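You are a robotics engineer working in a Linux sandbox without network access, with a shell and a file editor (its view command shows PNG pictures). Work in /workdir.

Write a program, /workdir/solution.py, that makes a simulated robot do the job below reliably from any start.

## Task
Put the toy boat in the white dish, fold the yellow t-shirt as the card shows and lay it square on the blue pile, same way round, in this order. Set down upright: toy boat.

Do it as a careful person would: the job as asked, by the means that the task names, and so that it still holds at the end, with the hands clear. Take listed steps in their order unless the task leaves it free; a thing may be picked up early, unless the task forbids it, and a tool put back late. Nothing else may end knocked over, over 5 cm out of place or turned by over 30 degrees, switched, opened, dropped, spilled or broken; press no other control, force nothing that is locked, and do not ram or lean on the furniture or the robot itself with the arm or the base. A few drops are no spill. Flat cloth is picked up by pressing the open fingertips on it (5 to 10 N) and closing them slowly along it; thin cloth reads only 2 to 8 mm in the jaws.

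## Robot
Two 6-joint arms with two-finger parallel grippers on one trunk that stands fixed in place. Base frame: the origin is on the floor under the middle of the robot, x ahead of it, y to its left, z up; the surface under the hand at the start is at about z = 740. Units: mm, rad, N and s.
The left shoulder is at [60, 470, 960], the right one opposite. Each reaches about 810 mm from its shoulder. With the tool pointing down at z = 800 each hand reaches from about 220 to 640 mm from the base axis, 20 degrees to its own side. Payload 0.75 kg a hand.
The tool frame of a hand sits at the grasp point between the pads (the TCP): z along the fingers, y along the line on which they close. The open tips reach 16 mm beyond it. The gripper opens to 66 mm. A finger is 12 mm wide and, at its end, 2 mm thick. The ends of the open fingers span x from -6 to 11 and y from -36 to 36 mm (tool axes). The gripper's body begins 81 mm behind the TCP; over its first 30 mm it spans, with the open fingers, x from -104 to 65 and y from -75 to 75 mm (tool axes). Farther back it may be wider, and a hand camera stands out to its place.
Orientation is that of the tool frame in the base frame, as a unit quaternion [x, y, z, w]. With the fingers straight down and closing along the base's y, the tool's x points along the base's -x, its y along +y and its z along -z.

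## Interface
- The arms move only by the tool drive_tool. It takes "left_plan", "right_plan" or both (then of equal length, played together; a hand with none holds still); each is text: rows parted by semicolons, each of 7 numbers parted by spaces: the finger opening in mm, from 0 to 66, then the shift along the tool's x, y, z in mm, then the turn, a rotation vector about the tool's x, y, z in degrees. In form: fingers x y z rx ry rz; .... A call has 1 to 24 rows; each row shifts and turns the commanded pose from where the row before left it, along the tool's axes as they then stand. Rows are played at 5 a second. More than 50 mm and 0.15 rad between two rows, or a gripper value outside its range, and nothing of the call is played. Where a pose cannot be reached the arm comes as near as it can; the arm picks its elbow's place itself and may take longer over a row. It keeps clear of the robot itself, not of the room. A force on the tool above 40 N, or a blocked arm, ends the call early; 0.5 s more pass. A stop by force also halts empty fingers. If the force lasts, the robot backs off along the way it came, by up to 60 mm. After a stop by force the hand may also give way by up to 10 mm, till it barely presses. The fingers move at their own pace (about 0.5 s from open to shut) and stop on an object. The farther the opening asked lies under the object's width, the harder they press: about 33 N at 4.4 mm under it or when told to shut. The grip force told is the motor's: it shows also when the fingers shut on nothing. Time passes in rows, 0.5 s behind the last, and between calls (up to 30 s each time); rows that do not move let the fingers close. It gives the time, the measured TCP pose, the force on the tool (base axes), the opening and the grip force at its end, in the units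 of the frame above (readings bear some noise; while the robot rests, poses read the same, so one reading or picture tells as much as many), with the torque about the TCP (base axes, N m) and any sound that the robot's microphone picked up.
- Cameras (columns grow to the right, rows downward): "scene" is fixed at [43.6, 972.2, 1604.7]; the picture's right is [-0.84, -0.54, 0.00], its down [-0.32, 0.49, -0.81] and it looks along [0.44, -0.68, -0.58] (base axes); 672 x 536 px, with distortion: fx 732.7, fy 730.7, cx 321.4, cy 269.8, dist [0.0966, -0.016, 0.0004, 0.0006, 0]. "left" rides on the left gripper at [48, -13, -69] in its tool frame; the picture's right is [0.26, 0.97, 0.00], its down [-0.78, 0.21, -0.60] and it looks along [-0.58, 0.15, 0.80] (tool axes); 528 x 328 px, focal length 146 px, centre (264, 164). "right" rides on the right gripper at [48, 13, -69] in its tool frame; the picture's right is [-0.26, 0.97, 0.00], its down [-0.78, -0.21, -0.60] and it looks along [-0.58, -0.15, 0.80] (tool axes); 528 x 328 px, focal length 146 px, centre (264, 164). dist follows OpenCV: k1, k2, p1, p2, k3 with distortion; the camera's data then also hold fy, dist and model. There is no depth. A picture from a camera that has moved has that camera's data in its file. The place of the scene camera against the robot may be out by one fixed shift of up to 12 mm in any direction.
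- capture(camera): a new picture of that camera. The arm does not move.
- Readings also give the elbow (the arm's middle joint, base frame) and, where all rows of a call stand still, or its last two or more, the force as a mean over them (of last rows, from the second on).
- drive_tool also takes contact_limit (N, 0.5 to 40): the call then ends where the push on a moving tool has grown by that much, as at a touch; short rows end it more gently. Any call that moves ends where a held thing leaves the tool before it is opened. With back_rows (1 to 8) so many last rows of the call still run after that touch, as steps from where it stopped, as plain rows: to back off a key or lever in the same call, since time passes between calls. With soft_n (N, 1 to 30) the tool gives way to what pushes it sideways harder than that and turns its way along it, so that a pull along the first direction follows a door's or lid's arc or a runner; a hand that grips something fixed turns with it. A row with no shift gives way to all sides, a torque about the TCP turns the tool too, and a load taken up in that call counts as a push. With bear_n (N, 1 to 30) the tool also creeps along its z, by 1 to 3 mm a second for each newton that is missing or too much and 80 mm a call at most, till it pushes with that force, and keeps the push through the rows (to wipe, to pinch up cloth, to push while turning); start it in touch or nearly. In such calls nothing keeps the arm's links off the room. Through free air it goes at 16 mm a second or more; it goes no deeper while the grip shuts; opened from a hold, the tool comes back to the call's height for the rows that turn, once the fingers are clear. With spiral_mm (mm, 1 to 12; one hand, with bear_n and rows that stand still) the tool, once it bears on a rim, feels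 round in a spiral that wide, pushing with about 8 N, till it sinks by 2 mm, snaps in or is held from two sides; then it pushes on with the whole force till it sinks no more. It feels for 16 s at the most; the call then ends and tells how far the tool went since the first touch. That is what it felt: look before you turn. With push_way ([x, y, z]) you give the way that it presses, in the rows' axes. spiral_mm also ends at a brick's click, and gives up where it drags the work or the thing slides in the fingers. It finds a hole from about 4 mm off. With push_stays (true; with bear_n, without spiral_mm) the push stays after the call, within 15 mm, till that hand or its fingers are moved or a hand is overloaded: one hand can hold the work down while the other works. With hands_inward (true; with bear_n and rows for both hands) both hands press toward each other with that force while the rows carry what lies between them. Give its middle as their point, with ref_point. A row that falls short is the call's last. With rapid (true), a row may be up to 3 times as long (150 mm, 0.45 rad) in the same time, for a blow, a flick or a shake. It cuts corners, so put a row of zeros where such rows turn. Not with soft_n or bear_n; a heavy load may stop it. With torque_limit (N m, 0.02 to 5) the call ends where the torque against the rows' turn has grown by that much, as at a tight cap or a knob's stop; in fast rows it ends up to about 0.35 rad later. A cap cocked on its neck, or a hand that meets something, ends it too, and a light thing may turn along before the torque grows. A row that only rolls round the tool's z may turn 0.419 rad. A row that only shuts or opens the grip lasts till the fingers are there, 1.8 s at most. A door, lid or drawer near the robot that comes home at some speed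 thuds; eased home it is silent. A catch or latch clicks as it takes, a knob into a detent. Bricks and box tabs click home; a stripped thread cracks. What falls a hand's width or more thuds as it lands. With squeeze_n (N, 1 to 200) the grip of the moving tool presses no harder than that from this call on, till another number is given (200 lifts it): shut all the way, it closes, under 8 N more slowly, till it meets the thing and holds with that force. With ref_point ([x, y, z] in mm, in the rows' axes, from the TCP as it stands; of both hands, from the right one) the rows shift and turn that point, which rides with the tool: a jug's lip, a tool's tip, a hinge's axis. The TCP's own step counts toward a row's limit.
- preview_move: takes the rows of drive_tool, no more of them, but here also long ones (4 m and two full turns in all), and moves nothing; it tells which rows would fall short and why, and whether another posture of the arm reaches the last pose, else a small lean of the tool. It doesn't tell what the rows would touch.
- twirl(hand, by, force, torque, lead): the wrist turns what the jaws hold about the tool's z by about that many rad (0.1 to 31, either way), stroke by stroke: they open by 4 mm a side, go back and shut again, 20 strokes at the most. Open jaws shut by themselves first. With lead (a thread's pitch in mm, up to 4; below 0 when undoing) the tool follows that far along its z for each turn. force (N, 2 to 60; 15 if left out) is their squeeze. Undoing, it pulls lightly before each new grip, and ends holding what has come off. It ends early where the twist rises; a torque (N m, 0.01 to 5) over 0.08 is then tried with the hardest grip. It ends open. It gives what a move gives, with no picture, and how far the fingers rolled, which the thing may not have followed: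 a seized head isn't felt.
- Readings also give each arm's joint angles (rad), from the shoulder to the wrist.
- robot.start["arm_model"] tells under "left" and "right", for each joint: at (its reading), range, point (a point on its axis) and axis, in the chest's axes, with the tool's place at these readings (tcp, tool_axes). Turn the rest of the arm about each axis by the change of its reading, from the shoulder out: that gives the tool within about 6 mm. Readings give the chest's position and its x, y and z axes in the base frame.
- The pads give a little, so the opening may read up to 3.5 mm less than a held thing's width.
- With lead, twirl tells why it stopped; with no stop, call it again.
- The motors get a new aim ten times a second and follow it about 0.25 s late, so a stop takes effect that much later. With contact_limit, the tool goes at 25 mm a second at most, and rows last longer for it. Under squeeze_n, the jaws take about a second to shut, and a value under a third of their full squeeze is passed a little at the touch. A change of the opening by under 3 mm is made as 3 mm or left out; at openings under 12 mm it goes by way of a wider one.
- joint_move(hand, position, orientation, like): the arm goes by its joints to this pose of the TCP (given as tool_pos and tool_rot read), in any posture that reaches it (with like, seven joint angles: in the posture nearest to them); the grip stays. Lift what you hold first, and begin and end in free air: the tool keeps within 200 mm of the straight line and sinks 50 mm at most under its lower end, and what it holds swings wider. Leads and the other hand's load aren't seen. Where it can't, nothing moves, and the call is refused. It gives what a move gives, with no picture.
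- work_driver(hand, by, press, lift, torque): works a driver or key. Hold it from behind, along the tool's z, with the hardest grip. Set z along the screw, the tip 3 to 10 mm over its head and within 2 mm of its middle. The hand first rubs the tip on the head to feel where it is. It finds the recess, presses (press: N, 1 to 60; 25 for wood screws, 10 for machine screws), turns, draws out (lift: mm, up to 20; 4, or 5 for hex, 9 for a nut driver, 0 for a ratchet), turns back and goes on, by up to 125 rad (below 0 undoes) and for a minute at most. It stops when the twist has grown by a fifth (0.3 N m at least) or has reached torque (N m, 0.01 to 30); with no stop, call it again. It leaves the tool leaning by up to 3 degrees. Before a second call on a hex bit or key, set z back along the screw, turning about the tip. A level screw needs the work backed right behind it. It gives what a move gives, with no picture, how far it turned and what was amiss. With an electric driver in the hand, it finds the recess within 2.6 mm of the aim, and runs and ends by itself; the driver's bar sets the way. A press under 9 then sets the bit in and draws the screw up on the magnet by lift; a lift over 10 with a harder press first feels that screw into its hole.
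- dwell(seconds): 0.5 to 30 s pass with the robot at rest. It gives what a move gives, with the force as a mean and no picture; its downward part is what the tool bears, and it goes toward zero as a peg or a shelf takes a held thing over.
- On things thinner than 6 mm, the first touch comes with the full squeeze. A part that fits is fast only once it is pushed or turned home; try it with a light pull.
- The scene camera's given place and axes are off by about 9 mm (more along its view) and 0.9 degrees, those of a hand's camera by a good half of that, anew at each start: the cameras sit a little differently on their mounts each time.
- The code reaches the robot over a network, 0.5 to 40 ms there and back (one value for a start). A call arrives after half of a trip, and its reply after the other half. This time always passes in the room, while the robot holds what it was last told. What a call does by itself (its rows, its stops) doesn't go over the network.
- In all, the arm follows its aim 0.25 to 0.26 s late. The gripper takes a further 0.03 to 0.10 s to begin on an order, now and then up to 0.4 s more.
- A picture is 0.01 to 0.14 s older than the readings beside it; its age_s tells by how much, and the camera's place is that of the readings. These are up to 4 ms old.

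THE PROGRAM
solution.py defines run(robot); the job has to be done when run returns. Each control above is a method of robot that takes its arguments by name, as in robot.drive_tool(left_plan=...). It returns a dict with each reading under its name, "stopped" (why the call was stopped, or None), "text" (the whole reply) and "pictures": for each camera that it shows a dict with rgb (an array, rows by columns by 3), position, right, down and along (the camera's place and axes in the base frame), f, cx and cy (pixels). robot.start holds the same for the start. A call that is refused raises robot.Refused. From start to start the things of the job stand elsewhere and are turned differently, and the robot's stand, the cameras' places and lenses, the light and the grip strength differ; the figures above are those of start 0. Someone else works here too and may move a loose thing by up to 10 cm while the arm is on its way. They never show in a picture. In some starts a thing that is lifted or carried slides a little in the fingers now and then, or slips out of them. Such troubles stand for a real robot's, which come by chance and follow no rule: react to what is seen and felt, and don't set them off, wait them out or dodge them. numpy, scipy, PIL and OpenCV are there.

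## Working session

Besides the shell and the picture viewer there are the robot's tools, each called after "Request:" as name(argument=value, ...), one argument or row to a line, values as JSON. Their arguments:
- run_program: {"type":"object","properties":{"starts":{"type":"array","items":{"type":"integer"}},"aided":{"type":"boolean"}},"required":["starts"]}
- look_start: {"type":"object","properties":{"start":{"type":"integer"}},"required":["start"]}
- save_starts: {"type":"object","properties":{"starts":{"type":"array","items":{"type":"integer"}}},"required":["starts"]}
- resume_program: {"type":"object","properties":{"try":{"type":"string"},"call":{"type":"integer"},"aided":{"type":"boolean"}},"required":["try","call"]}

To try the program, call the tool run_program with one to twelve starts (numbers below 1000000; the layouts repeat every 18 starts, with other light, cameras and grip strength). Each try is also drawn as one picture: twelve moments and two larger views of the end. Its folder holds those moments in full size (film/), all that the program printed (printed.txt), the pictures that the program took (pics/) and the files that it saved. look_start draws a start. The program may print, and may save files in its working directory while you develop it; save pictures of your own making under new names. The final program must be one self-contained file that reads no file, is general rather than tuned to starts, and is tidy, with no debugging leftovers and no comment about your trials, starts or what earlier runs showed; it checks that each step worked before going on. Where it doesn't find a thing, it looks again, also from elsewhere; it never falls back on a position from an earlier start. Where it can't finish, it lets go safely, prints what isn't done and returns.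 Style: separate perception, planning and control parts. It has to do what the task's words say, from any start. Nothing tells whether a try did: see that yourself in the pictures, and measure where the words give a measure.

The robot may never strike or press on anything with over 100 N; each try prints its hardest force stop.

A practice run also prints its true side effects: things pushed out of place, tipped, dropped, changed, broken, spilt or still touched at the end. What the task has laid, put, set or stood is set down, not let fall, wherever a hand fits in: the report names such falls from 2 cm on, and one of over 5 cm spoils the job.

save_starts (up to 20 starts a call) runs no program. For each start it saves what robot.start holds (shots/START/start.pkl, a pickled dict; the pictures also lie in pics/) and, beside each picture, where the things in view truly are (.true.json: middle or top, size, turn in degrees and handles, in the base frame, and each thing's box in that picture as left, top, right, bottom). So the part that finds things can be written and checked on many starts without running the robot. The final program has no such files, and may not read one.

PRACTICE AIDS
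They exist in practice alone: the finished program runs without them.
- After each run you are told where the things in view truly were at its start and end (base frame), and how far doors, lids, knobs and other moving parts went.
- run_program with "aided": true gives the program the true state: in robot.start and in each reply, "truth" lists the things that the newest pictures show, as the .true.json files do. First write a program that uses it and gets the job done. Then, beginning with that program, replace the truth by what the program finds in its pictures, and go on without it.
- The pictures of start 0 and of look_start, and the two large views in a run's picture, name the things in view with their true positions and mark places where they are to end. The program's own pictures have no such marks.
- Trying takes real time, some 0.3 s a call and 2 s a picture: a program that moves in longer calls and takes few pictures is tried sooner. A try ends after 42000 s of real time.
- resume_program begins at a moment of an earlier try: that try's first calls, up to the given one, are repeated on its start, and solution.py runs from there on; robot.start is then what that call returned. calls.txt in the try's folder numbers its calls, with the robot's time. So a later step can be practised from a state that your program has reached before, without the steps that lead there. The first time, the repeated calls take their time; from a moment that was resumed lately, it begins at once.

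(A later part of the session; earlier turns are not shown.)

```bash
cd /workdir/dev && cat src/p55_clothplan.py src/p60_job.py
```

```text
# ======================================================================================
# Planning: where the shirt is laid
# ======================================================================================

PINCH_REACH = 720.0
EDGE_INSET = 12.0
FOLD_AT = 229.0
PULL = 105.0
HEAP_AREA, OPEN_AREA = 45000.0, 86000.0
ROUNDED_EDGE = np.array([5.0, 12.0])
NEAT_EDGE, NEAT_OVERHANG, NEAT_TURN = 25.0, 15.0, 0.16
SHIRT_FOOTPRINT = traced([(0, 52), (45, 135), (110, 222), (190, 195), (180, 158), (430, 156), (430, -156),
                          (180, -158), (190, -195), (110, -222), (45, -135), (0, -52)], 30)
STRIP_FOOTPRINT = traced([(15, 55), (45, 85), (430, 90), (440, 0), (430, -158), (45, -135), (15, -55)], 30)
STRIP_REACHES = [("left", (420, 70), 672), ("right", (420, -70), 695), ("right", (385, -146), 705)]


def spare_reach(hand, tips):
    """How much farther from its shoulder the hand could bring its fingertips; less so close to the trunk."""
    tips = np.asarray(tips)
    height = tips[..., 2] - TABLE_Z
    most = np.interp(height, [0, 50, 160, 260, 360, 460, 520], [722, 752, 778, 778, 768, 740, 718])
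    cramped = np.maximum(270 - 0.3 * height - tips[..., 0], 0) * (tips[..., 2] < TRUNK_TOP)
    return most - 1.7 * cramped - norm(tips[..., :2] - SHOULDER[hand][:2])


def shift_into_reach(tips):
    """The same small shift added to all of {hand: point}, so that the hands get there."""
    shift = np.zeros(3)
    for _ in range(20):
        for hand, tip in tips.items():
            spare = spare_reach(hand, tip + shift)
            shift[:2] -= 0.5 * min(spare, 0) * unit(spare_reach(hand, tip + shift + np.eye(2, 3)) - spare)
            shift[0] += max(215 - (tip + shift)[0], 0) * (tip[2] < TRUNK_TOP + 20)
    return {hand: tip + shift for hand, tip in tips.items()}


def free_table(room):
    """For each cell of the ROOM grid, how far cloth lying there is from harm."""
    return np.minimum.reduce([room.pile.distance(ROOM.xy), room.dish.distance(ROOM.xy) - 12,
                              room.card.distance(ROOM.xy) - 10, ROOM.depth(ROOM.fill(room.table)) + 30,
                              ROOM.xy[..., 0] - TRUNK_FACE])


def margins(room, origins, yaw, footprint, reaches):
    """For each origin, the room to spare round a footprint and in the (hand, point, distance) reaches."""
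    spare = [ROOM.sample(free_table(room), origins[:, None] + turned(footprint, yaw), -100.0).min(axis=1)]
    spare += [most - norm(origins + turned(point, yaw) - SHOULDER[hand][:2]) for hand, point, most in reaches]
    return -10 * np.logaddexp.reduce(-np.array(spare) / 10)


def best_frame(room, grid, yaws, footprint, reaches):
    """Of the frames with an origin on the grid and one of the yaws (degrees), the one with most to spare, and how much."""
    origins, yaws = grid.xy.reshape(-1, 2), np.radians(yaws)
    spare = np.array([margins(room, origins, yaw, footprint, reaches) for yaw in yaws])
    best_yaw, best_origin = np.unravel_index(spare.argmax(), spare.shape)
    print('best_frame', origins[best_origin], np.degrees(yaws[best_yaw]), spare.max())  #DBG
    return Frame(origins[best_origin], yaws[best_yaw]), spare.max()


def plan_open_lay(room):
    """Where a shirt that hangs from two tips first touches the table; it is laid from there along -u."""
    footprint = traced([(-350, 250), (-290, 250), (-240, 175), (-90, 175), (-90, -175), (-240, -175),
                        (-290, -250), (-350, -250)], 30)
    return best_frame(room, Grid((480, -340), (660, 0), 10), np.arange(-15, 31, 5), footprint,
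                      [("left", (0, 200), 735), ("right", (0, -200), 735),
                       ("left", (-110, 150), 690), ("right", (-110, -150), 690)])[0]


def plan_hem_swap(room):
    """Where the hem is put down so that either hand reaches either corner; u points away from the body."""
    footprint = traced([(20, 170), (20, -170), (-250, -170), (-250, 170), (20, 170)], 30)
    return best_frame(room, Grid((340, -140), (460, 60), 10), np.arange(70, 101, 5), footprint,
                      [(hand, (0, v), PINCH_REACH) for hand in HANDS for v in (-150, 150)] + [("left", (-180, 150), 750)])[0]


def plan_sleeve_grasps(cloth, room, outward, luck):
    """The two tips of the cloth that are likeliest its sleeves: sharp, far apart and away from the hem.

    A heap's longest lobe is rather the collar. Laid down, a shirt has what hung lowest farthest `outward`:
    the hem if it lies open, a sleeve if it lies doubled. `luck` varies the choice.
    """
    tips, hem, area = cloth.tips(0.06), cloth.stitched_edge(), CLOTH.area(cloth.mask)
    worth = np.array([400 * sharpness + luck() for _, _, sharpness in tips])
    points = np.array([tip for tip, _, _ in tips]).reshape(-1, 2)
    end = (cloth.points @ outward).max()
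    broad = np.ptp(cloth.points[cloth.points @ outward > end - 60] @ left_of(outward)) > 165
    if len(tips) < 2:
        return None
    if area < HEAP_AREA:
        worth[np.argmax(norm(points - cloth.points.mean(axis=0)) + worth)] -= 120
    elif broad and (area > OPEN_AREA or np.sum(hem @ outward > end - 100) > 35):
        worth -= np.interp(end - points @ outward, [130, 220], [300, 0])
    else:
        worth[np.argmax(points @ outward + worth)] += 330

    def score(pair):
        left, right = points[list(pair)]
        return worth[list(pair)].sum() + norm(left - right) + 0.1 * (left - right)[1]

    for pair in sorted(itertools.permutations(range(len(tips)), 2), key=score, reverse=True):
        grasps = {hand: off_the_things(room, Grasp(points[k] + direction(tips[k][1]) * 16, tips[k][1]))
                  for hand, k in zip(HANDS, pair)}
        if None not in grasps.values() and takeable(room, grasps):
            return grasps
    return None


def plan_hem_grasps(cloth, room, frame, face_up):
    """The hem's corners, each for the hand that has to hold it if the shirt is to be laid face down; or None."""
    corners = {}
    for hand in HANDS:
        side = MIRROR[hand] if face_up else -MIRROR[hand]
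        outward = frame.yaw + side * np.pi / 4
        near = norm(cloth.points - frame.world((LENGTH, side * HALF_WIDTH))) < 110
        if not near.any():
            return None
        corners[hand] = Grasp(cloth.farthest(direction(outward), near, 24), outward + np.pi)
    grasps = {hand: off_the_things(room, corner) for hand, corner in corners.items()}
    wide = norm(corners["left"].point - corners["right"].point) > 1.6 * HALF_WIDTH
    return grasps if wide and None not in grasps.values() else None


def takeable(room, grasps):
    """Whether both hands can pinch at their grasps at once, without crossing."""
    apart = grasps["left"].point - grasps["right"].point
    return (all(norm(grasp.point - SHOULDER[hand][:2]) < PINCH_REACH for hand, grasp in grasps.items())
            and apart[1] > -80 and norm(apart) > 140 and pinch_poses(room, grasps, TABLE_Z) is not None)


def fold_line(u):
    """How far from the shirt's middle its sides are folded in. The hem's half is narrower, to stay hidden."""
    return np.interp(u, [150, 420], [91, 78])


def folded_in(point, short):
    """Where a pinched point of the shirt's side has to be taken, with what the pinch and the bend use up."""
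    u, v = point
    return np.array([u - 2, np.sign(v) * (fold_line(u) - 26 - 0.44 * (abs(v) - fold_line(u)) + short)])


def plan_strip(room, frame, sleeve):
    """Where to draw the shirt by its left side, so that both hands reach what the later folds need.

    A long pull is best, as it unrolls a right sleeve that lies tucked under.
    """
    shifts = Grid((-40, 0), (70, 150), 5).xy.reshape(-1, 2)
    best, best_score = frame, -np.inf
    for turn in np.radians(np.arange(-6, 11, 2)):
        pulls = shifts[(np.abs(shifts[:, 0]) <= 10 + 0.6 * shifts[:, 1]) & (shifts[:, 1] + turn * LENGTH >= 0)]
        origins, yaw = frame.world(pulls), frame.yaw + turn
        hem_down = spare_reach("left", at_height(origins + turned((40, 66), yaw), TABLE_Z + 44))
        off_dish = room.dish.distance(origins[:, None] + turned(SIDE_SEAM + (20, 0), yaw)).min(axis=1) - 8
        spares = [margins(room, origins, yaw, STRIP_FOOTPRINT, STRIP_REACHES), hem_down / 2, off_dish, (origins[:, 0] - 235) / 3]
        score = np.minimum(spares, 0).sum(axis=0) - np.abs(pulls - (0, PULL)) @ (0.05, 0.2) - 40 * abs(turn)
        score[(origins + turned(sleeve, yaw))[:, 0] < min(212, frame.world(sleeve)[0] - 0.1)] = -np.inf
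        if score.max() > best_score:
            best, best_score = Frame(origins[score.argmax()], yaw), score.max()
    print('strip', frame, frame.local(best.centre), round(np.degrees(best.yaw - frame.yaw)), round(best_score))  #DBG
    return best


def hem_path(frame, tip, yaw):
    """Points that take a pinched corner of the hem over toward the collar.

    Jaws that close across the strip leave a loop of slack, so such a hand stops earlier.
    """
    start, v = frame.local(tip)
    end = 2 * (FOLD_AT + 16 + 30 * np.cos(yaw - frame.yaw) ** 2) - start
    share, heights = np.array([0.04, 0.2, 0.45, 0.68, 0.88, 1.0]), np.array([30, 80, 112, 112, 76, 44])
    return np.column_stack([frame.world([(start + (end - start) * t, v) for t in share]), TABLE_Z + heights])


def plan_fold_grasps(cloth, package):
    """Where the hands take the package by its fold: near enough to the sides to catch the flaps as well."""
    local, grasps = package.local(cloth.points), {}
    for hand in HANDS:
        side = -MIRROR[hand]
        v = side * (np.percentile(side * local[np.abs(local[:, 0] - package.size[0] / 2 + 45) < 15, 1], 99) - 25)
        u = local[np.abs(local[:, 1] - v) < 8, 0].max() - 19
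        grasps[hand] = Grasp(package.world((u, v)), package.yaw + np.pi, package.yaw - side * np.pi / 2)
    return grasps


def laying_paths(frame, package, grasps):
    """For each hand, the (u, v, height) on the pile that lay the hanging package down taut, collar first."""
    grips = {hand: (frame.local(grasp.point)[0] - 3, package.local(grasp.point)[1] - 4 * MIRROR[hand])
             for hand, grasp in grasps.items()}
    collar = 39 + np.mean([length for length, _ in grips.values()]) / 2
    paths = {}
    for hand, (length, v) in grips.items():
        first, last = collar - 9, collar - length
        paths[hand] = np.array([(first + 6, v, length + 36), (first, v, length + 4), ((first + last) / 2, v, length / 2 + 12),
                                (last + 16, v, 44), (last, v, 20)])
    return paths


def over_pile(pile, points):
    return np.concatenate([pile.world(points[..., :2]), PILE_TOP + points[..., 2:]], axis=-1)


def plan_pile_place(pile, paths):
    """The pile, shifted to its right as far as it takes for both hands to follow their paths over it."""
    for aside in np.arange(0.0, 240.0, 4.0):
        place = pile._replace(centre=pile.world((0, -aside)))
        if all(spare_reach(hand, over_pile(place, path)).min() >= 0 for hand, path in paths.items()):
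            return place
    raise Trouble("the pile is out of reach")


def pushing_poses(pile, place):
    """First and last pose of two spread fingertips that push the pile sideways to a place, and square with it."""
    way = np.sign(pile.local(place.centre)[1])
    axes = tool_axes(place.yaw - np.pi / 2, -0.35 * way)
    touch = -way * (place.size[1] / 2 + 11)
    return [tip_pose(at_height(point, TABLE_Z + 13), axes)
            for point in (pile.world((4, touch - 26 * way)), place.world((4, touch + 4 * way)))]


def worst_flaw(cloth, neckline, pile):
    """What is least neat about a shirt on the pile: (its share of what the task allows, what it is)."""
    package = folded_box(cloth.mask, pile.yaw)
    target = Box(pile.world((3, 0)), pile.yaw, pile.size + ROUNDED_EDGE)
    edges = target.distance(along_sides(package, 0).mean(axis=0))
    sides = cloth.depth(target.world([(u, side * target.size[1] / 2) for u in range(-70, 61, 10) for side in (1, -1)]))
    front_up = neckline is not None and len(cloth.emblem) > 20 and package.local(cloth.emblem)[:, 0].mean() < 0
    off_middle = abs((neckline - package.centre) @ left_of(direction(pile.yaw))) if front_up else np.inf
    flaws = [(np.abs(package.size - target.size).max() / NEAT_EDGE, "it is not the size of the others"),
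             (np.abs(np.append(edges, sides)).max() / NEAT_EDGE, "its edges are not on the pile's"),
             (abs(package.yaw - pile.yaw) / NEAT_TURN, "it doesn't lie square on the pile"),
             (package.distance(cloth.points).max() / NEAT_OVERHANG, "something sticks out"),
             (off_middle / NEAT_EDGE, "its collar doesn't show in the middle")]
    print('  size', package.size - target.size, 'edges', edges, 'sides', sides.min(), sides.max(), 'neck', neckline is not None and package.local(neckline), np.array([f[0] * 100 for f in flaws]))  #DBG
    return max(flaws)


def plan_flat_lay(room):
    """The shirt's frame for folding: the hands must reach its hem, also once it has been drawn to the left."""
    def plan(pull):
        offset = pull * direction(1.3)
        return best_frame(room, Grid((200, -420), (330, -200), 6), np.arange(16, 44, 3),
                          np.vstack([SHIRT_FOOTPRINT, STRIP_FOOTPRINT + offset]),
                          [("left", (10, 146), 725), ("left", (415, 140), PINCH_REACH), ("right", (420, -146), PINCH_REACH)]
                          + [(hand, offset + point, most + 25) for hand, point, most in STRIP_REACHES])

    return max(map(plan, (110, 80, 50)), key=lambda option: min(option[1], 5))[0]


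# ======================================================================================
# The job: looking round
# ======================================================================================

# x, distance to the hand's own side, z, then yaw, lean and its azimuth in degrees inward
SURVEY_VIEWS = [(330, 170, 1090, 0, 8, 0), (400, 170, 1090, 10, 35, 10), (340, 160, 960, -30, 35, -5),
                (460, 190, 970, 45, 25, 50), (400, 320, 1100, 55, 35, 60), (310, 290, 990, 85, 25, 40),
                (400, 350, 950, 15, 35, 45), (340, 410, 1110, 0, 15, 0), (450, 250, 1060, -25, 25, 10),
                (250, 170, 1070, 10, 0, 0)]
SURVEY_SHIFTS = [(0, 0, 0), (35, 50, 30), (20, -50, 60)]
TRAVEL_STEP = 75.0


def survey_pose(hand, view):
    x, side, z, *angles = view
    yaw, lean, toward = np.radians(angles)
    return Pose(np.array([x, -MIRROR[hand] * side, z], float),
                tool_axes(MIRROR[hand] * yaw, lean, MIRROR[hand] * toward))


def parked(hand):
    return survey_pose(hand, (330, 370, 1000, 15, 0, 0))


class Bench:
    """The robot at its table: arms, cameras and what stands where."""

    def __init__(self, robot):
        self.arms = Arms(robot)
        self.eyes = self.room = None
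        self.busy = set()

    def survey(self):
        """Calibrates arms and cameras on a round of pictures, and finds the things in them."""
        arms = self.arms
        for hand in HANDS:
            arms.anchor(hand, survey_pose(hand, SURVEY_VIEWS[0]))
        for shift in SURVEY_SHIFTS:
            shots = []
            for view in SURVEY_VIEWS:
                arms.go({hand: moved(survey_pose(hand, view), np.array(shift)) for hand in HANDS})
                shots += [arms.capture(hand) for hand in HANDS]
            matches = Matches(shots)
            errors, agreeing = calibrate(matches)
            if agreeing >= 200:
                arms.set_offsets({hand: errors[hand][:6] for hand in HANDS})
                self.eyes = Eyes(arms, shots, errors)
                self.dump = (shots, errors, matches.points())  #DBG
                self.room = find_room(shots, matches.points())
                if self.room is not None:
                    return shots
        raise Trouble("the table, the card, the pile or the dish can't be made out")

    def travel(self, poses, grips={}):
        """Takes empty hands to new poses, high enough over the things; the other hand makes room."""
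        arms, poses = self.arms, dict(poses)
        for hand in list(poses):
            if other(hand) not in set(poses) | self.busy and norm(arms.goal[other(hand)].p - poses[hand].p) < 420:
                poses[other(hand)] = parked(other(hand))
        for hand in arms.adrift & set(poses):
            arms.move(Leg({hand: moved(arms.goal[hand], UP * max(TABLE_Z + 150 - arms.goal[hand].p[2], 0))}))
            arms.anchor(hand, arms.goal[hand])
        try:
            self._hop(poses, grips)
        except OutOfReach:
            self._hop({hand: parked(hand) for hand in poses}, {})
            self._hop(poses, grips)

    def _hop(self, poses, grips):
        arms, legs = self.arms, []
        for share in (0.15, 0.85):
            via = {}
            for hand, pose in poses.items():
                between = blend(arms.goal[hand], pose, share)
                floor = TABLE_Z + min(125, 30 + 0.6 * norm((pose.p - arms.goal[hand].p)[:2]))
                via[hand] = moved(between, UP * max(floor - between.p[2], 0))
            legs.append(Leg(via, grips if share > 0.5 else {}, TRAVEL_STEP))
        arms.move(*legs, Leg(poses, step=40), Leg())

    def look(self, targets, distance, yaw=None):
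        """One picture for each hand and its target."""
        self.travel({hand: view_pose(hand, target, distance, yaw) for hand, target in targets.items()},
                    dict.fromkeys(targets, OPEN))
        return [self.eyes.shoot(hand) for hand in targets]

    def withdraw(self):
        self.travel({hand: parked(hand) for hand in HANDS}, dict.fromkeys(HANDS, OPEN))


# ======================================================================================
# The job: the boat
# ======================================================================================

SEARCH_SPOTS = [(450, -250), (450, 0), (450, 250), (560, -350), (600, -100), (600, 200), (300, -150), (400, -500)]


class BoatJob:
    """Stands the boat in the dish; where one hand can't reach both, the other takes over on the way."""

    def __init__(self, bench, shots):
        self.bench, self.arms = bench, bench.arms
        self.shirt = find_yellow(shots, bench.room, TABLE_Z + 25)
        boat = find_boat(shots, BENCH, DECK_Z)
        self.near = boat.centre if boat else np.array(SEARCH_SPOTS[0])
        self.nudged = False

    def locate(self, name, find, near, distance):
        """Measures a thing from close above; if it isn't near, looks all over the table for it."""
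        spots, target, close = iter([near, *np.array(SEARCH_SPOTS)]), near, True
        for _ in range(14):
            shots = self.bench.look({nearest_hand(target): at_height(target, DECK_Z)}, distance if close else 380)
            thing = find(shots, Grid.around(target, 150, 1.25) if close else BENCH)
            if thing and close and norm(thing.centre - target) < 40:
                return thing
            target, close = thing.centre if thing else next(spots, None), thing is not None
            if target is None:
                break
        raise Trouble(f"the {name} can't be found")

    def locate_dish(self):
        room = self.bench.room
        dish = self.locate("dish", lambda shots, grid: find_dish(shots, grid, [room.card, room.pile]), room.dish.centre, 290)
        print('dish', dish, DBG.R.truth.get('white dish', {}).get('centre'))  #DBG
        self.bench.room = room._replace(dish=dish)

    def locate_boat(self):
        boat = self.locate("boat", lambda shots, grid: find_boat(shots, grid, DECK_Z), self.near, 220)
        print('boat', boat, DBG.R.truth.get('toy boat', {}).get('centre'))  #DBG
        self.near = boat.centre
        return boat

    def nudge_dish(self, hand, first, last):
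        arms = self.arms
        self.bench.travel({hand: moved(first, UP * 45)}, {hand: 30.0})
        if rim_shows(self.bench.eyes.shoot(hand), self.bench.room.dish):
            arms.move(Leg({hand: moved(first, UP * 8)}, {hand: SHUT}, step=12))
            arms.settle([hand])
            arms.move(Leg({hand: first}), Leg({hand: last}, step=7))
            print('nudged', tip_of(first), tip_of(last), arms.tip(hand) - tip_of(last), arms.force[hand])  #DBG
            arms.move(Leg({hand: moved(blend(last, first, 0.4), UP * 50)}, step=15))
            self.nudged = True

    def take(self, hand, pose):
        arms = self.arms
        self.bench.travel({hand: moved(pose, UP * 40)}, {hand: 52.0})
        arms.move(Leg({hand: moved(pose, UP * 6)}, step=20))
        arms.settle([hand])
        arms.move(Leg({hand: pose}), Leg(grips={hand: SHUT}), squeeze_n=20)
        print('grip', arms.opening[hand], arms.tip(hand) - tip_of(pose))  #DBG
        if arms.opening[hand] < 12:
            raise Mishap("the fingers missed the boat")

    def bring(self, hand, start, end):
        """Carries the boat low over the table, to just above where it is to stand."""
        route = low_route(tip_of(start)[:2], tip_of(end)[:2], obstacle_heights(self.bench.room, self.shirt))
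        joints = np.linspace(inverse(hand, start), inverse(hand, end), len(route))
        held = self.arms.move(*(Leg({hand: tip_pose([x, y, TABLE_Z + 8 + lift], forward(hand, q).R)}, step=35)
                                for q, (x, y, lift) in zip(joints, route)), Leg())
        self.near = self.arms.tip(hand)[:2]
        if not held or self.arms.opening[hand] < 12:
            raise Mishap("the boat slipped or the move was cut short")

    def set_down(self, hand, pose):
        arms = self.arms
        arms.move(Leg({hand: moved(pose, UP * 12)}, step=20))
        arms.settle([hand])
        arms.move(Leg({hand: moved(pose, -UP * 2)}, step=7), Leg())
        print('down', arms.opening[hand], arms.tip(hand) - tip_of(pose), arms.force[hand])  #DBG

    def let_go(self, hand):
        """Opens the fingers, once whatever they still hold is down."""
        arms = self.arms
        if 12 < arms.opening[hand] < 45 and arms.tip(hand)[2] > TABLE_Z + 30:
            arms.move(Leg({hand: moved(arms.goal[hand], UP * (TABLE_Z + 10 - arms.tip(hand)[2]))}, step=8), contact_limit=6)
        arms.move(Leg(grips={hand: 46.0}), Leg(), Leg({hand: moved(arms.goal[hand], UP * 70)}, step=25), squeeze_n=200)

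    def carry(self, hand, take, stand):
        dish = self.bench.room.dish
        self.take(hand, take)
        self.bring(hand, take, stand)
        if dish.distance(tip_of(stand)) < 0 and not rim_shows(self.bench.eyes.shoot(hand), dish):
            print("The dish has been moved.")
            self.bring(hand, stand, take)
            stand = take
        self.set_down(hand, stand)

    def check(self):
        self.locate_dish()
        if self.bench.room.dish.distance(self.locate_boat().centre) > 0:
            raise Trouble("it is seen beside it")

    def run(self):
        for _ in range(10):
            self.locate_dish()
            boat, room = self.locate_boat(), self.bench.room
            if room.dish.distance(boat.corners()).max() < -3:
                return
            nudge = None if self.nudged else plan_dish_nudge(room, self.shirt, boat)
            if nudge:
                self.nudge_dish(*nudge)
                continue
            plan = plan_boat(room, self.shirt, boat)
            if plan is None:
                raise Trouble("the boat or the dish is out of reach")
            try:
                self.carry(*plan)
            except Mishap as mishap:
                print("Trying again:", mishap)
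            self.let_go(plan.hand)
        raise Trouble("the boat is not in the dish")
```

```bash
cd /workdir/dev && cat src/p70_cloth.py src/p75_spread.py
```

```text
# ======================================================================================
# The job: handling cloth
# ======================================================================================

MIDDLE = np.array([400.0, -120.0])


class ClothHands:
    """Pinches, carries and lets go of cloth with one hand or both.

    `tips` and `axes` hold where the last planned leg leaves each hand that grips the cloth.
    """

    def __init__(self, bench):
        self.bench, self.arms = bench, bench.arms
        self.tips, self.axes = {}, {}

    def _press_and_shut(self, poses, opening, firmly):
        """Presses the open fingertips on the cloth and shuts them; leaning ones slide ahead as they press."""
        arms = self.arms
        poses = {hand: moved(pose, at_height(pose.R[:, 2], 0) * -15) for hand, pose in poses.items()}
        self.bench.travel({h: moved(pose, UP * 45) for h, pose in poses.items()}, dict.fromkeys(poses, opening))
        arms.move(Leg({h: moved(pose, UP * 16) for h, pose in poses.items()}, step=15))
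        if any(arms.tip(hand)[2] > tip_of(pose)[2] + 32 for hand, pose in poses.items()):
            raise Mishap("something is in the fingers' way")
        arms.settle(list(poses), tries=1)
        arms.move(Leg({h: moved(pose, -UP * 2) for h, pose in poses.items()}, step=9))
        arms.move(Leg(grips=dict.fromkeys(poses, opening), rows=4), bear_n=10.0 if firmly else 7.0)
        t0 = arms.time  #DBG
        steps = np.linspace(opening, SHUT, int(np.ceil(opening / (6 if firmly else 9))) + 1)[1:]
        easing = 0.4 if firmly else 1.1
        arms.move(*(Leg({h: moved(pose, UP * (easing * k - 1)) for h, pose in poses.items()}, dict.fromkeys(poses, grip))
                    for k, grip in enumerate([*steps, SHUT])))
        print('  shut %.1f' % (arms.time - t0), *[(h, arms.opening[h], arms.robot.last[h + '_grasp_force'], tip_of(poses[h]), arms.tip(h) - tip_of(poses[h]), round(np.degrees(yaw_of(poses[h].R))), round(np.degrees(np.arccos(-poses[h].R[2, 2])))) for h in poses], 'FIRM' * firmly)  #DBG
        for hand in poses:
            arms.book_creep(hand)
            self.tips[hand], self.axes[hand] = tip_of(arms.goal[hand]), arms.goal[hand].R
        self.bench.busy = set(self.tips)

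    def _pinch_poses(self, grasps, z):
        """Poses for both hands, or for one at a time where the grasps lie close; then the first leans out of the way."""
        room = self.bench.room
        poses = pinch_poses(room, grasps, z, {hand: self.arms.goal[hand] for hand in self.tips})
        if poses is None and all(pinch_choices(room, hand, grasp, z) for hand, grasp in grasps.items()):
            if not self.tips:
                return pinch_poses(room, {"right": grasps["right"]}, z)
            (holder,), (grasp,) = self.tips, grasps.values()
            self.axes[holder] = leaned(self.arms.goal[holder], 0.55, heading(grasp.point - self.tips[holder][:2])).R
            self.carry(self.shift(UP * 20, 15))
            poses = pinch_poses(room, grasps, z, {holder: self.arms.goal[holder]})
        if poses is None:
            raise Mishap("the cloth is out of reach")
        return poses

    def pinch(self, grasps, opening=32.0, z=TABLE_Z):
        """Pinches up cloth with each hand at its grasp; one that stays empty tries harder, and a little farther in."""
        misses = {hand: 0 for hand in grasps if hand not in self.tips}
        while misses:
            if max(misses.values()) > 2:
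                raise Mishap("the fingers don't catch the cloth")
            poses = self._pinch_poses({hand: inside(grasps[hand], 11.0 * count, (0.0, 0.5, -0.5)[count])
                                       for hand, count in misses.items()}, z)
            count = max(misses[hand] for hand in poses)
            self._press_and_shut(poses, min(opening + 11.0 * count, OPEN), firmly=count > 0)
            self.release([hand for hand in poses if self.arms.opening[hand] < 1.0])
            misses = {hand: count + (hand in poses) for hand, count in misses.items() if hand not in self.tips}

    def leg(self, tips, step=30.0):
        """Takes the fingertips straight to {hand: point}."""
        self.tips.update(tips)
        return [Leg({hand: tip_pose(tip, self.axes[hand]) for hand, tip in tips.items()}, step=step)]

    def shift(self, by, step=30.0):
        return self.leg({hand: tip + by for hand, tip in self.tips.items()}, step)

    def span(self):
        return norm(self.tips["left"] - self.tips["right"])

    def lift_apart(self, height, span):
        """Raises both hands and draws them at least `span` apart."""
        out = unit(self.tips["left"] - self.tips["right"]) * max(span - self.span(), 0) / 2
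        return self.leg(shift_into_reach({hand: tip + UP * height - MIRROR[hand] * out for hand, tip in self.tips.items()}))

    def arc(self, ends, heights, end_z):
        """Takes the fingertips to {hand: place} on half an ellipse each, as a page is turned."""
        starts, legs = {hand: self.tips[hand] for hand in ends}, []
        self.axes = {hand: tool_axes(yaw_of(self.axes[hand])) for hand in ends}
        for angle in np.linspace(0, np.pi, 7)[1:]:
            share, tips = (1 - np.cos(angle)) / 2, {}
            for hand, start in starts.items():
                z = np.interp(angle, [0, np.pi / 2], [TABLE_Z + 5, end_z]) + heights[hand] * np.sin(angle)
                tips[hand] = at_height(start[:2] * (1 - share) + ends[hand] * share, max(z, start[2]) if share < 0.6 else z)
            legs += self.leg(tips, 22)
        return legs

    def pair(self, frame, u, span, z, step, upright=False):
        """Takes both hands to either side of a frame's axis, turning them about their middle."""
        middle, apart = (self.tips["left"] + self.tips["right"]) / 2, self.tips["left"] - self.tips["right"]
        turn = wrap(frame.yaw + np.pi / 2 - heading(apart))
        pieces, legs = int(abs(turn) / 0.35) + 1, []
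        for t in np.arange(1, pieces + 1) / pieces:
            half = at_height(direction(heading(apart) + turn * t), 0) * (norm(apart) * (1 - t) + span * t) / 2
            centre = middle * (1 - t) + at_height(frame.world((u, 0)), z) * t
            tips = shift_into_reach({"left": centre + half, "right": centre - half})
            for hand in HANDS:
                self.axes[hand] = rot_z(turn / pieces) @ self.axes[hand]
                if upright:
                    natural = azimuth(hand, tips[hand])
                    self.axes[hand] = tool_axes(natural + np.clip(wrap(yaw_of(self.axes[hand]) - natural), -0.9, 0.9))
            legs += self.leg(tips, step)
        return legs

    def carry(self, *ways):
        """Plays lists of legs and checks that the cloth is still held."""
        if not self.arms.move(*itertools.chain(*ways)) or any(self.arms.opening[hand] < 0.6 for hand in self.tips):
            raise Mishap("the cloth slipped or the move was cut short")

    def release(self, hands=None, opening=28.0, away={}):
        """Opens the fingers and lifts them off, first a little way aside if `away` says so."""
        arms, hands = self.arms, list(self.tips) if hands is None else hands
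        if not hands:
            return
        aside = {hand: moved(arms.goal[hand], at_height(away.get(hand, (0, 0)), 0)) for hand in hands}
        arms.move(Leg(grips=dict.fromkeys(hands, opening)), Leg(),
                  *(Leg({hand: moved(aside[hand], UP * rise) for hand in hands}, step=step) for rise, step in ((6, 15), (70, 32))))
        for hand in hands:
            del self.tips[hand]
        self.bench.busy = set(self.tips)

    def true_up(self):
        """Works off each hand's sag and their common drift, but not the cloth's pull between them; gives what it added."""
        wanted = dict(self.tips)
        for _ in range(3):
            off = {hand: self.arms.tip(hand) - tip for hand, tip in wanted.items()}
            print('  true up', off)  #DBG
            drift = sum(off.values()) / 2
            if norm(drift[:2]) < 3 and abs((off["left"] - off["right"])[2]) < 2.5:
                break
            self.carry(self.leg({hand: self.tips[hand] - at_height(drift, off[hand][2]) for hand in wanted}))
        return {hand: self.tips[hand] - tip for hand, tip in wanted.items()}

    def put_down(self):
        """Lets go of whatever is held; cloth that hangs is first lowered onto the middle of the table."""
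        arms = self.arms
        holding = [hand for hand in self.tips if arms.opening[hand] > 0.6 and arms.tip(hand)[2] > TABLE_Z + 130]
        if holding:
            hand = holding[0]
            if other(hand) in self.tips:
                self.release([other(hand)])
            self.bench.travel({other(hand): parked(other(hand))})
            self.axes[hand] = tool_axes(azimuth(hand, MIDDLE))
            arms.move(*self.leg({hand: at_height(MIDDLE + (0, -60), max(arms.tip(hand)[2], TABLE_Z + 300))}),
                      *self.leg({hand: at_height(MIDDLE + (0, 60), TABLE_Z + 50)}))
        self.release()


# ======================================================================================
# The job: spreading the shirt out
# ======================================================================================

HEM_SPAN = 2 * HALF_WIDTH - 24
FREE_SPAN = 272.0
ROUNDS = 16


class Spreader:
    """Turns a heap into a shirt that lies flat and face down.

    Stretched between two of its tips and laid down, the shirt soon shows its hem.
    Held by the hem's corners, it hangs open.
    """

    def __init__(self, bench, hands):
        self.bench, self.hands, self.arms = bench, hands, bench.arms
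        self.flat, self.open = plan_flat_lay(bench.room), plan_open_lay(bench.room)
        self.last_lay, self.chance = self.open, np.random.default_rng(int(self.arms.time))

    def overview(self):
        shots = []
        for x in (275, 505):
            shots += self.bench.look({"left": (x, 40, TABLE_Z), "right": (x, -280, TABLE_Z)}, 400, 0.0)
        return Cloth(shots, self.bench.room, TABLE_Z + 5)

    def hang(self, frame, u, span, height, step):
        return self.hands.pair(frame, u, span, TABLE_Z + height, step, upright=True)

    def stretch(self, frame, u, height):
        """Draws the hands apart until the cloth between them holds them back; gives that distance."""
        hands, arms = self.hands, self.arms
        span = max(hands.span(), FREE_SPAN)
        hands.carry(hands.lift_apart(100, span), self.hang(frame, u, span, height, 44))
        while span < 560 and span - norm(arms.tip("left") - arms.tip("right")) < 42:
            span += 30
            hands.carry(self.hang(frame, u, span, height, 30))
            print('   stretch %.0f %.0f' % (span, norm(arms.tip("left") - arms.tip("right"))))  #DBG
        return norm(arms.tip("left") - arms.tip("right"))

    def open_up(self, cloth, whim):
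        """Stretches the shirt between its likely sleeves and lays it down toward the robot."""
        hands, frame = self.hands, self.open
        grasps = plan_sleeve_grasps(cloth, self.bench.room, direction(self.last_lay.yaw), lambda: self.chance.normal(0, whim))
        if grasps is None:
            return self.gather(cloth)
        DBG.show('tips', cloth, [g.point for g in grasps.values()], [cloth.stitched_edge()])  #DBG
        hands.pinch(grasps)
        span = self.stretch(frame, -150, 460)
        DBG.scene('stretch')  #DBG
        hands.carry(*(self.hang(frame, u, max(span - slack, FREE_SPAN), height, step)
                      for u, height, slack, step in ((-10, 440, 0, 30), (0, 405, 0, 12), (-200, 160, 0, 42), (-320, 40, 30, 36))))
        hands.release()
        self.last_lay = frame

    def gather(self, cloth):
        """Takes a shirt that offers no two tips with one hand, and puts it down in the middle of the table."""
        inner = cloth.points[cloth.depth(cloth.points) > 15]
        point = inner[np.argmin(norm(inner - MIDDLE) - 3 * np.minimum(self.bench.room.pile.distance(inner), 50))]
        self.hands.pinch({nearest_hand(point): Grasp(point, 0.0)}, 44)
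        self.hands.carry(self.hands.shift(UP * 300))
        self.hands.put_down()

    def lay_flat(self, grasps):
        """Lets the shirt hang from its hem and lays it on the table, collar first."""
        hands, frame = self.hands, self.flat
        hands.pinch(grasps)
        apart = norm(grasps["left"].point - grasps["right"].point)
        span = np.clip(HEM_SPAN - 10, apart, 1.25 * apart) + 4
        hands.carry(hands.shift(UP * 70), self.hang(frame, 170, span, 380, 40),
                    self.hang(frame, 10, span, 465, 36), self.hang(frame, -10, span, 450, 12))
        DBG.scene('hem')  #DBG
        hands.carry(*(self.hang(frame, u, span, height, step)
                      for u, height, step in ((-5, 430, 20), (365, 40, 36), (390, 25, 25), (415, 7, 20))))
        hands.release(opening=24, away={hand: turned((8, -8 * MIRROR[hand]), frame.yaw) for hand in HANDS})
        self.last_lay = frame

    def swap_hem(self, grasps):
        """Turns the hem to where each hand reaches the other's corner; gives those grasps."""
        hands, frame = self.hands, plan_hem_swap(self.bench.room)
        hands.pinch(grasps)
        hands.carry(hands.shift(UP * 70), self.hang(frame, -180, HEM_SPAN, 220, 40),
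                    self.hang(frame, -25, HEM_SPAN, 35, 36), self.hang(frame, 0, HEM_SPAN, 10, 20))
        hands.release(opening=24)
        grasps = plan_hem_grasps(self.overview(), self.bench.room, Frame(frame.world((14 - LENGTH, 0)), frame.yaw), True)
        if grasps is None:
            raise Mishap("the hem has not come to lie open")
        return grasps

    def hang_by_hem(self, cloth, frame, face_up):
        """Lays the shirt flat if the hands can take its hem; tells whether they could."""
        room = self.bench.room
        grasps = plan_hem_grasps(cloth, room, frame, face_up)
        if grasps is None:
            return False
        DBG.show('hem', cloth, [g.point for g in grasps.values()], [frame.world(HEM_END)])  #DBG
        if not takeable(room, grasps):
            crossed = {other(hand): grasp for hand, grasp in grasps.items()}
            if not takeable(room, crossed):
                return False
            grasps = self.swap_hem(crossed)
        self.lay_flat(grasps)
        return True

    def run(self):
        """Gives the frame of the shirt once it lies ready for folding."""
        hangs = stretches = 0
        for _ in range(ROUNDS):
            cloth = self.overview()
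            face_up, whole = cloth.printed > 1200, cloth.fit(FLAT_OUTLINE, self.flat)
            print('whole', whole, round(cloth.agreement(FLAT_OUTLINE, whole), 2), near_frame(whole, self.flat))  #DBG
            if not face_up and cloth.agreement(FLAT_OUTLINE, whole) > 0.8 and near_frame(whole, self.flat):
                DBG.show('flat', cloth, [], [whole.world(FLAT_OUTLINE)])  #DBG
                return whole
            frame = cloth.fitted_hem() or cloth.stitched_hem() or (self.flat if hangs and self.last_lay is self.flat else None)
            print('hem fit', 'F' if cloth.fitted_hem() else 'S' if frame else '-', frame, 'print', cloth.printed)  #DBG
            hangs += 1
            try:
                if not (frame and hangs <= 2 and self.hang_by_hem(cloth, frame, face_up)):
                    hangs, stretches = 0, stretches + 1
                    self.open_up(cloth, 50.0 if stretches > 3 else 0.0)
            except Mishap as mishap:
                print("Looking at the shirt again:", mishap)
                self.hands.put_down()
        raise Trouble("the shirt would not lie flat")


def near_frame(frame, wanted):
    ends = [(0, 0), (LENGTH, 0)]
    return norm(frame.world(ends) - wanted.world(ends)).max() < 55
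```

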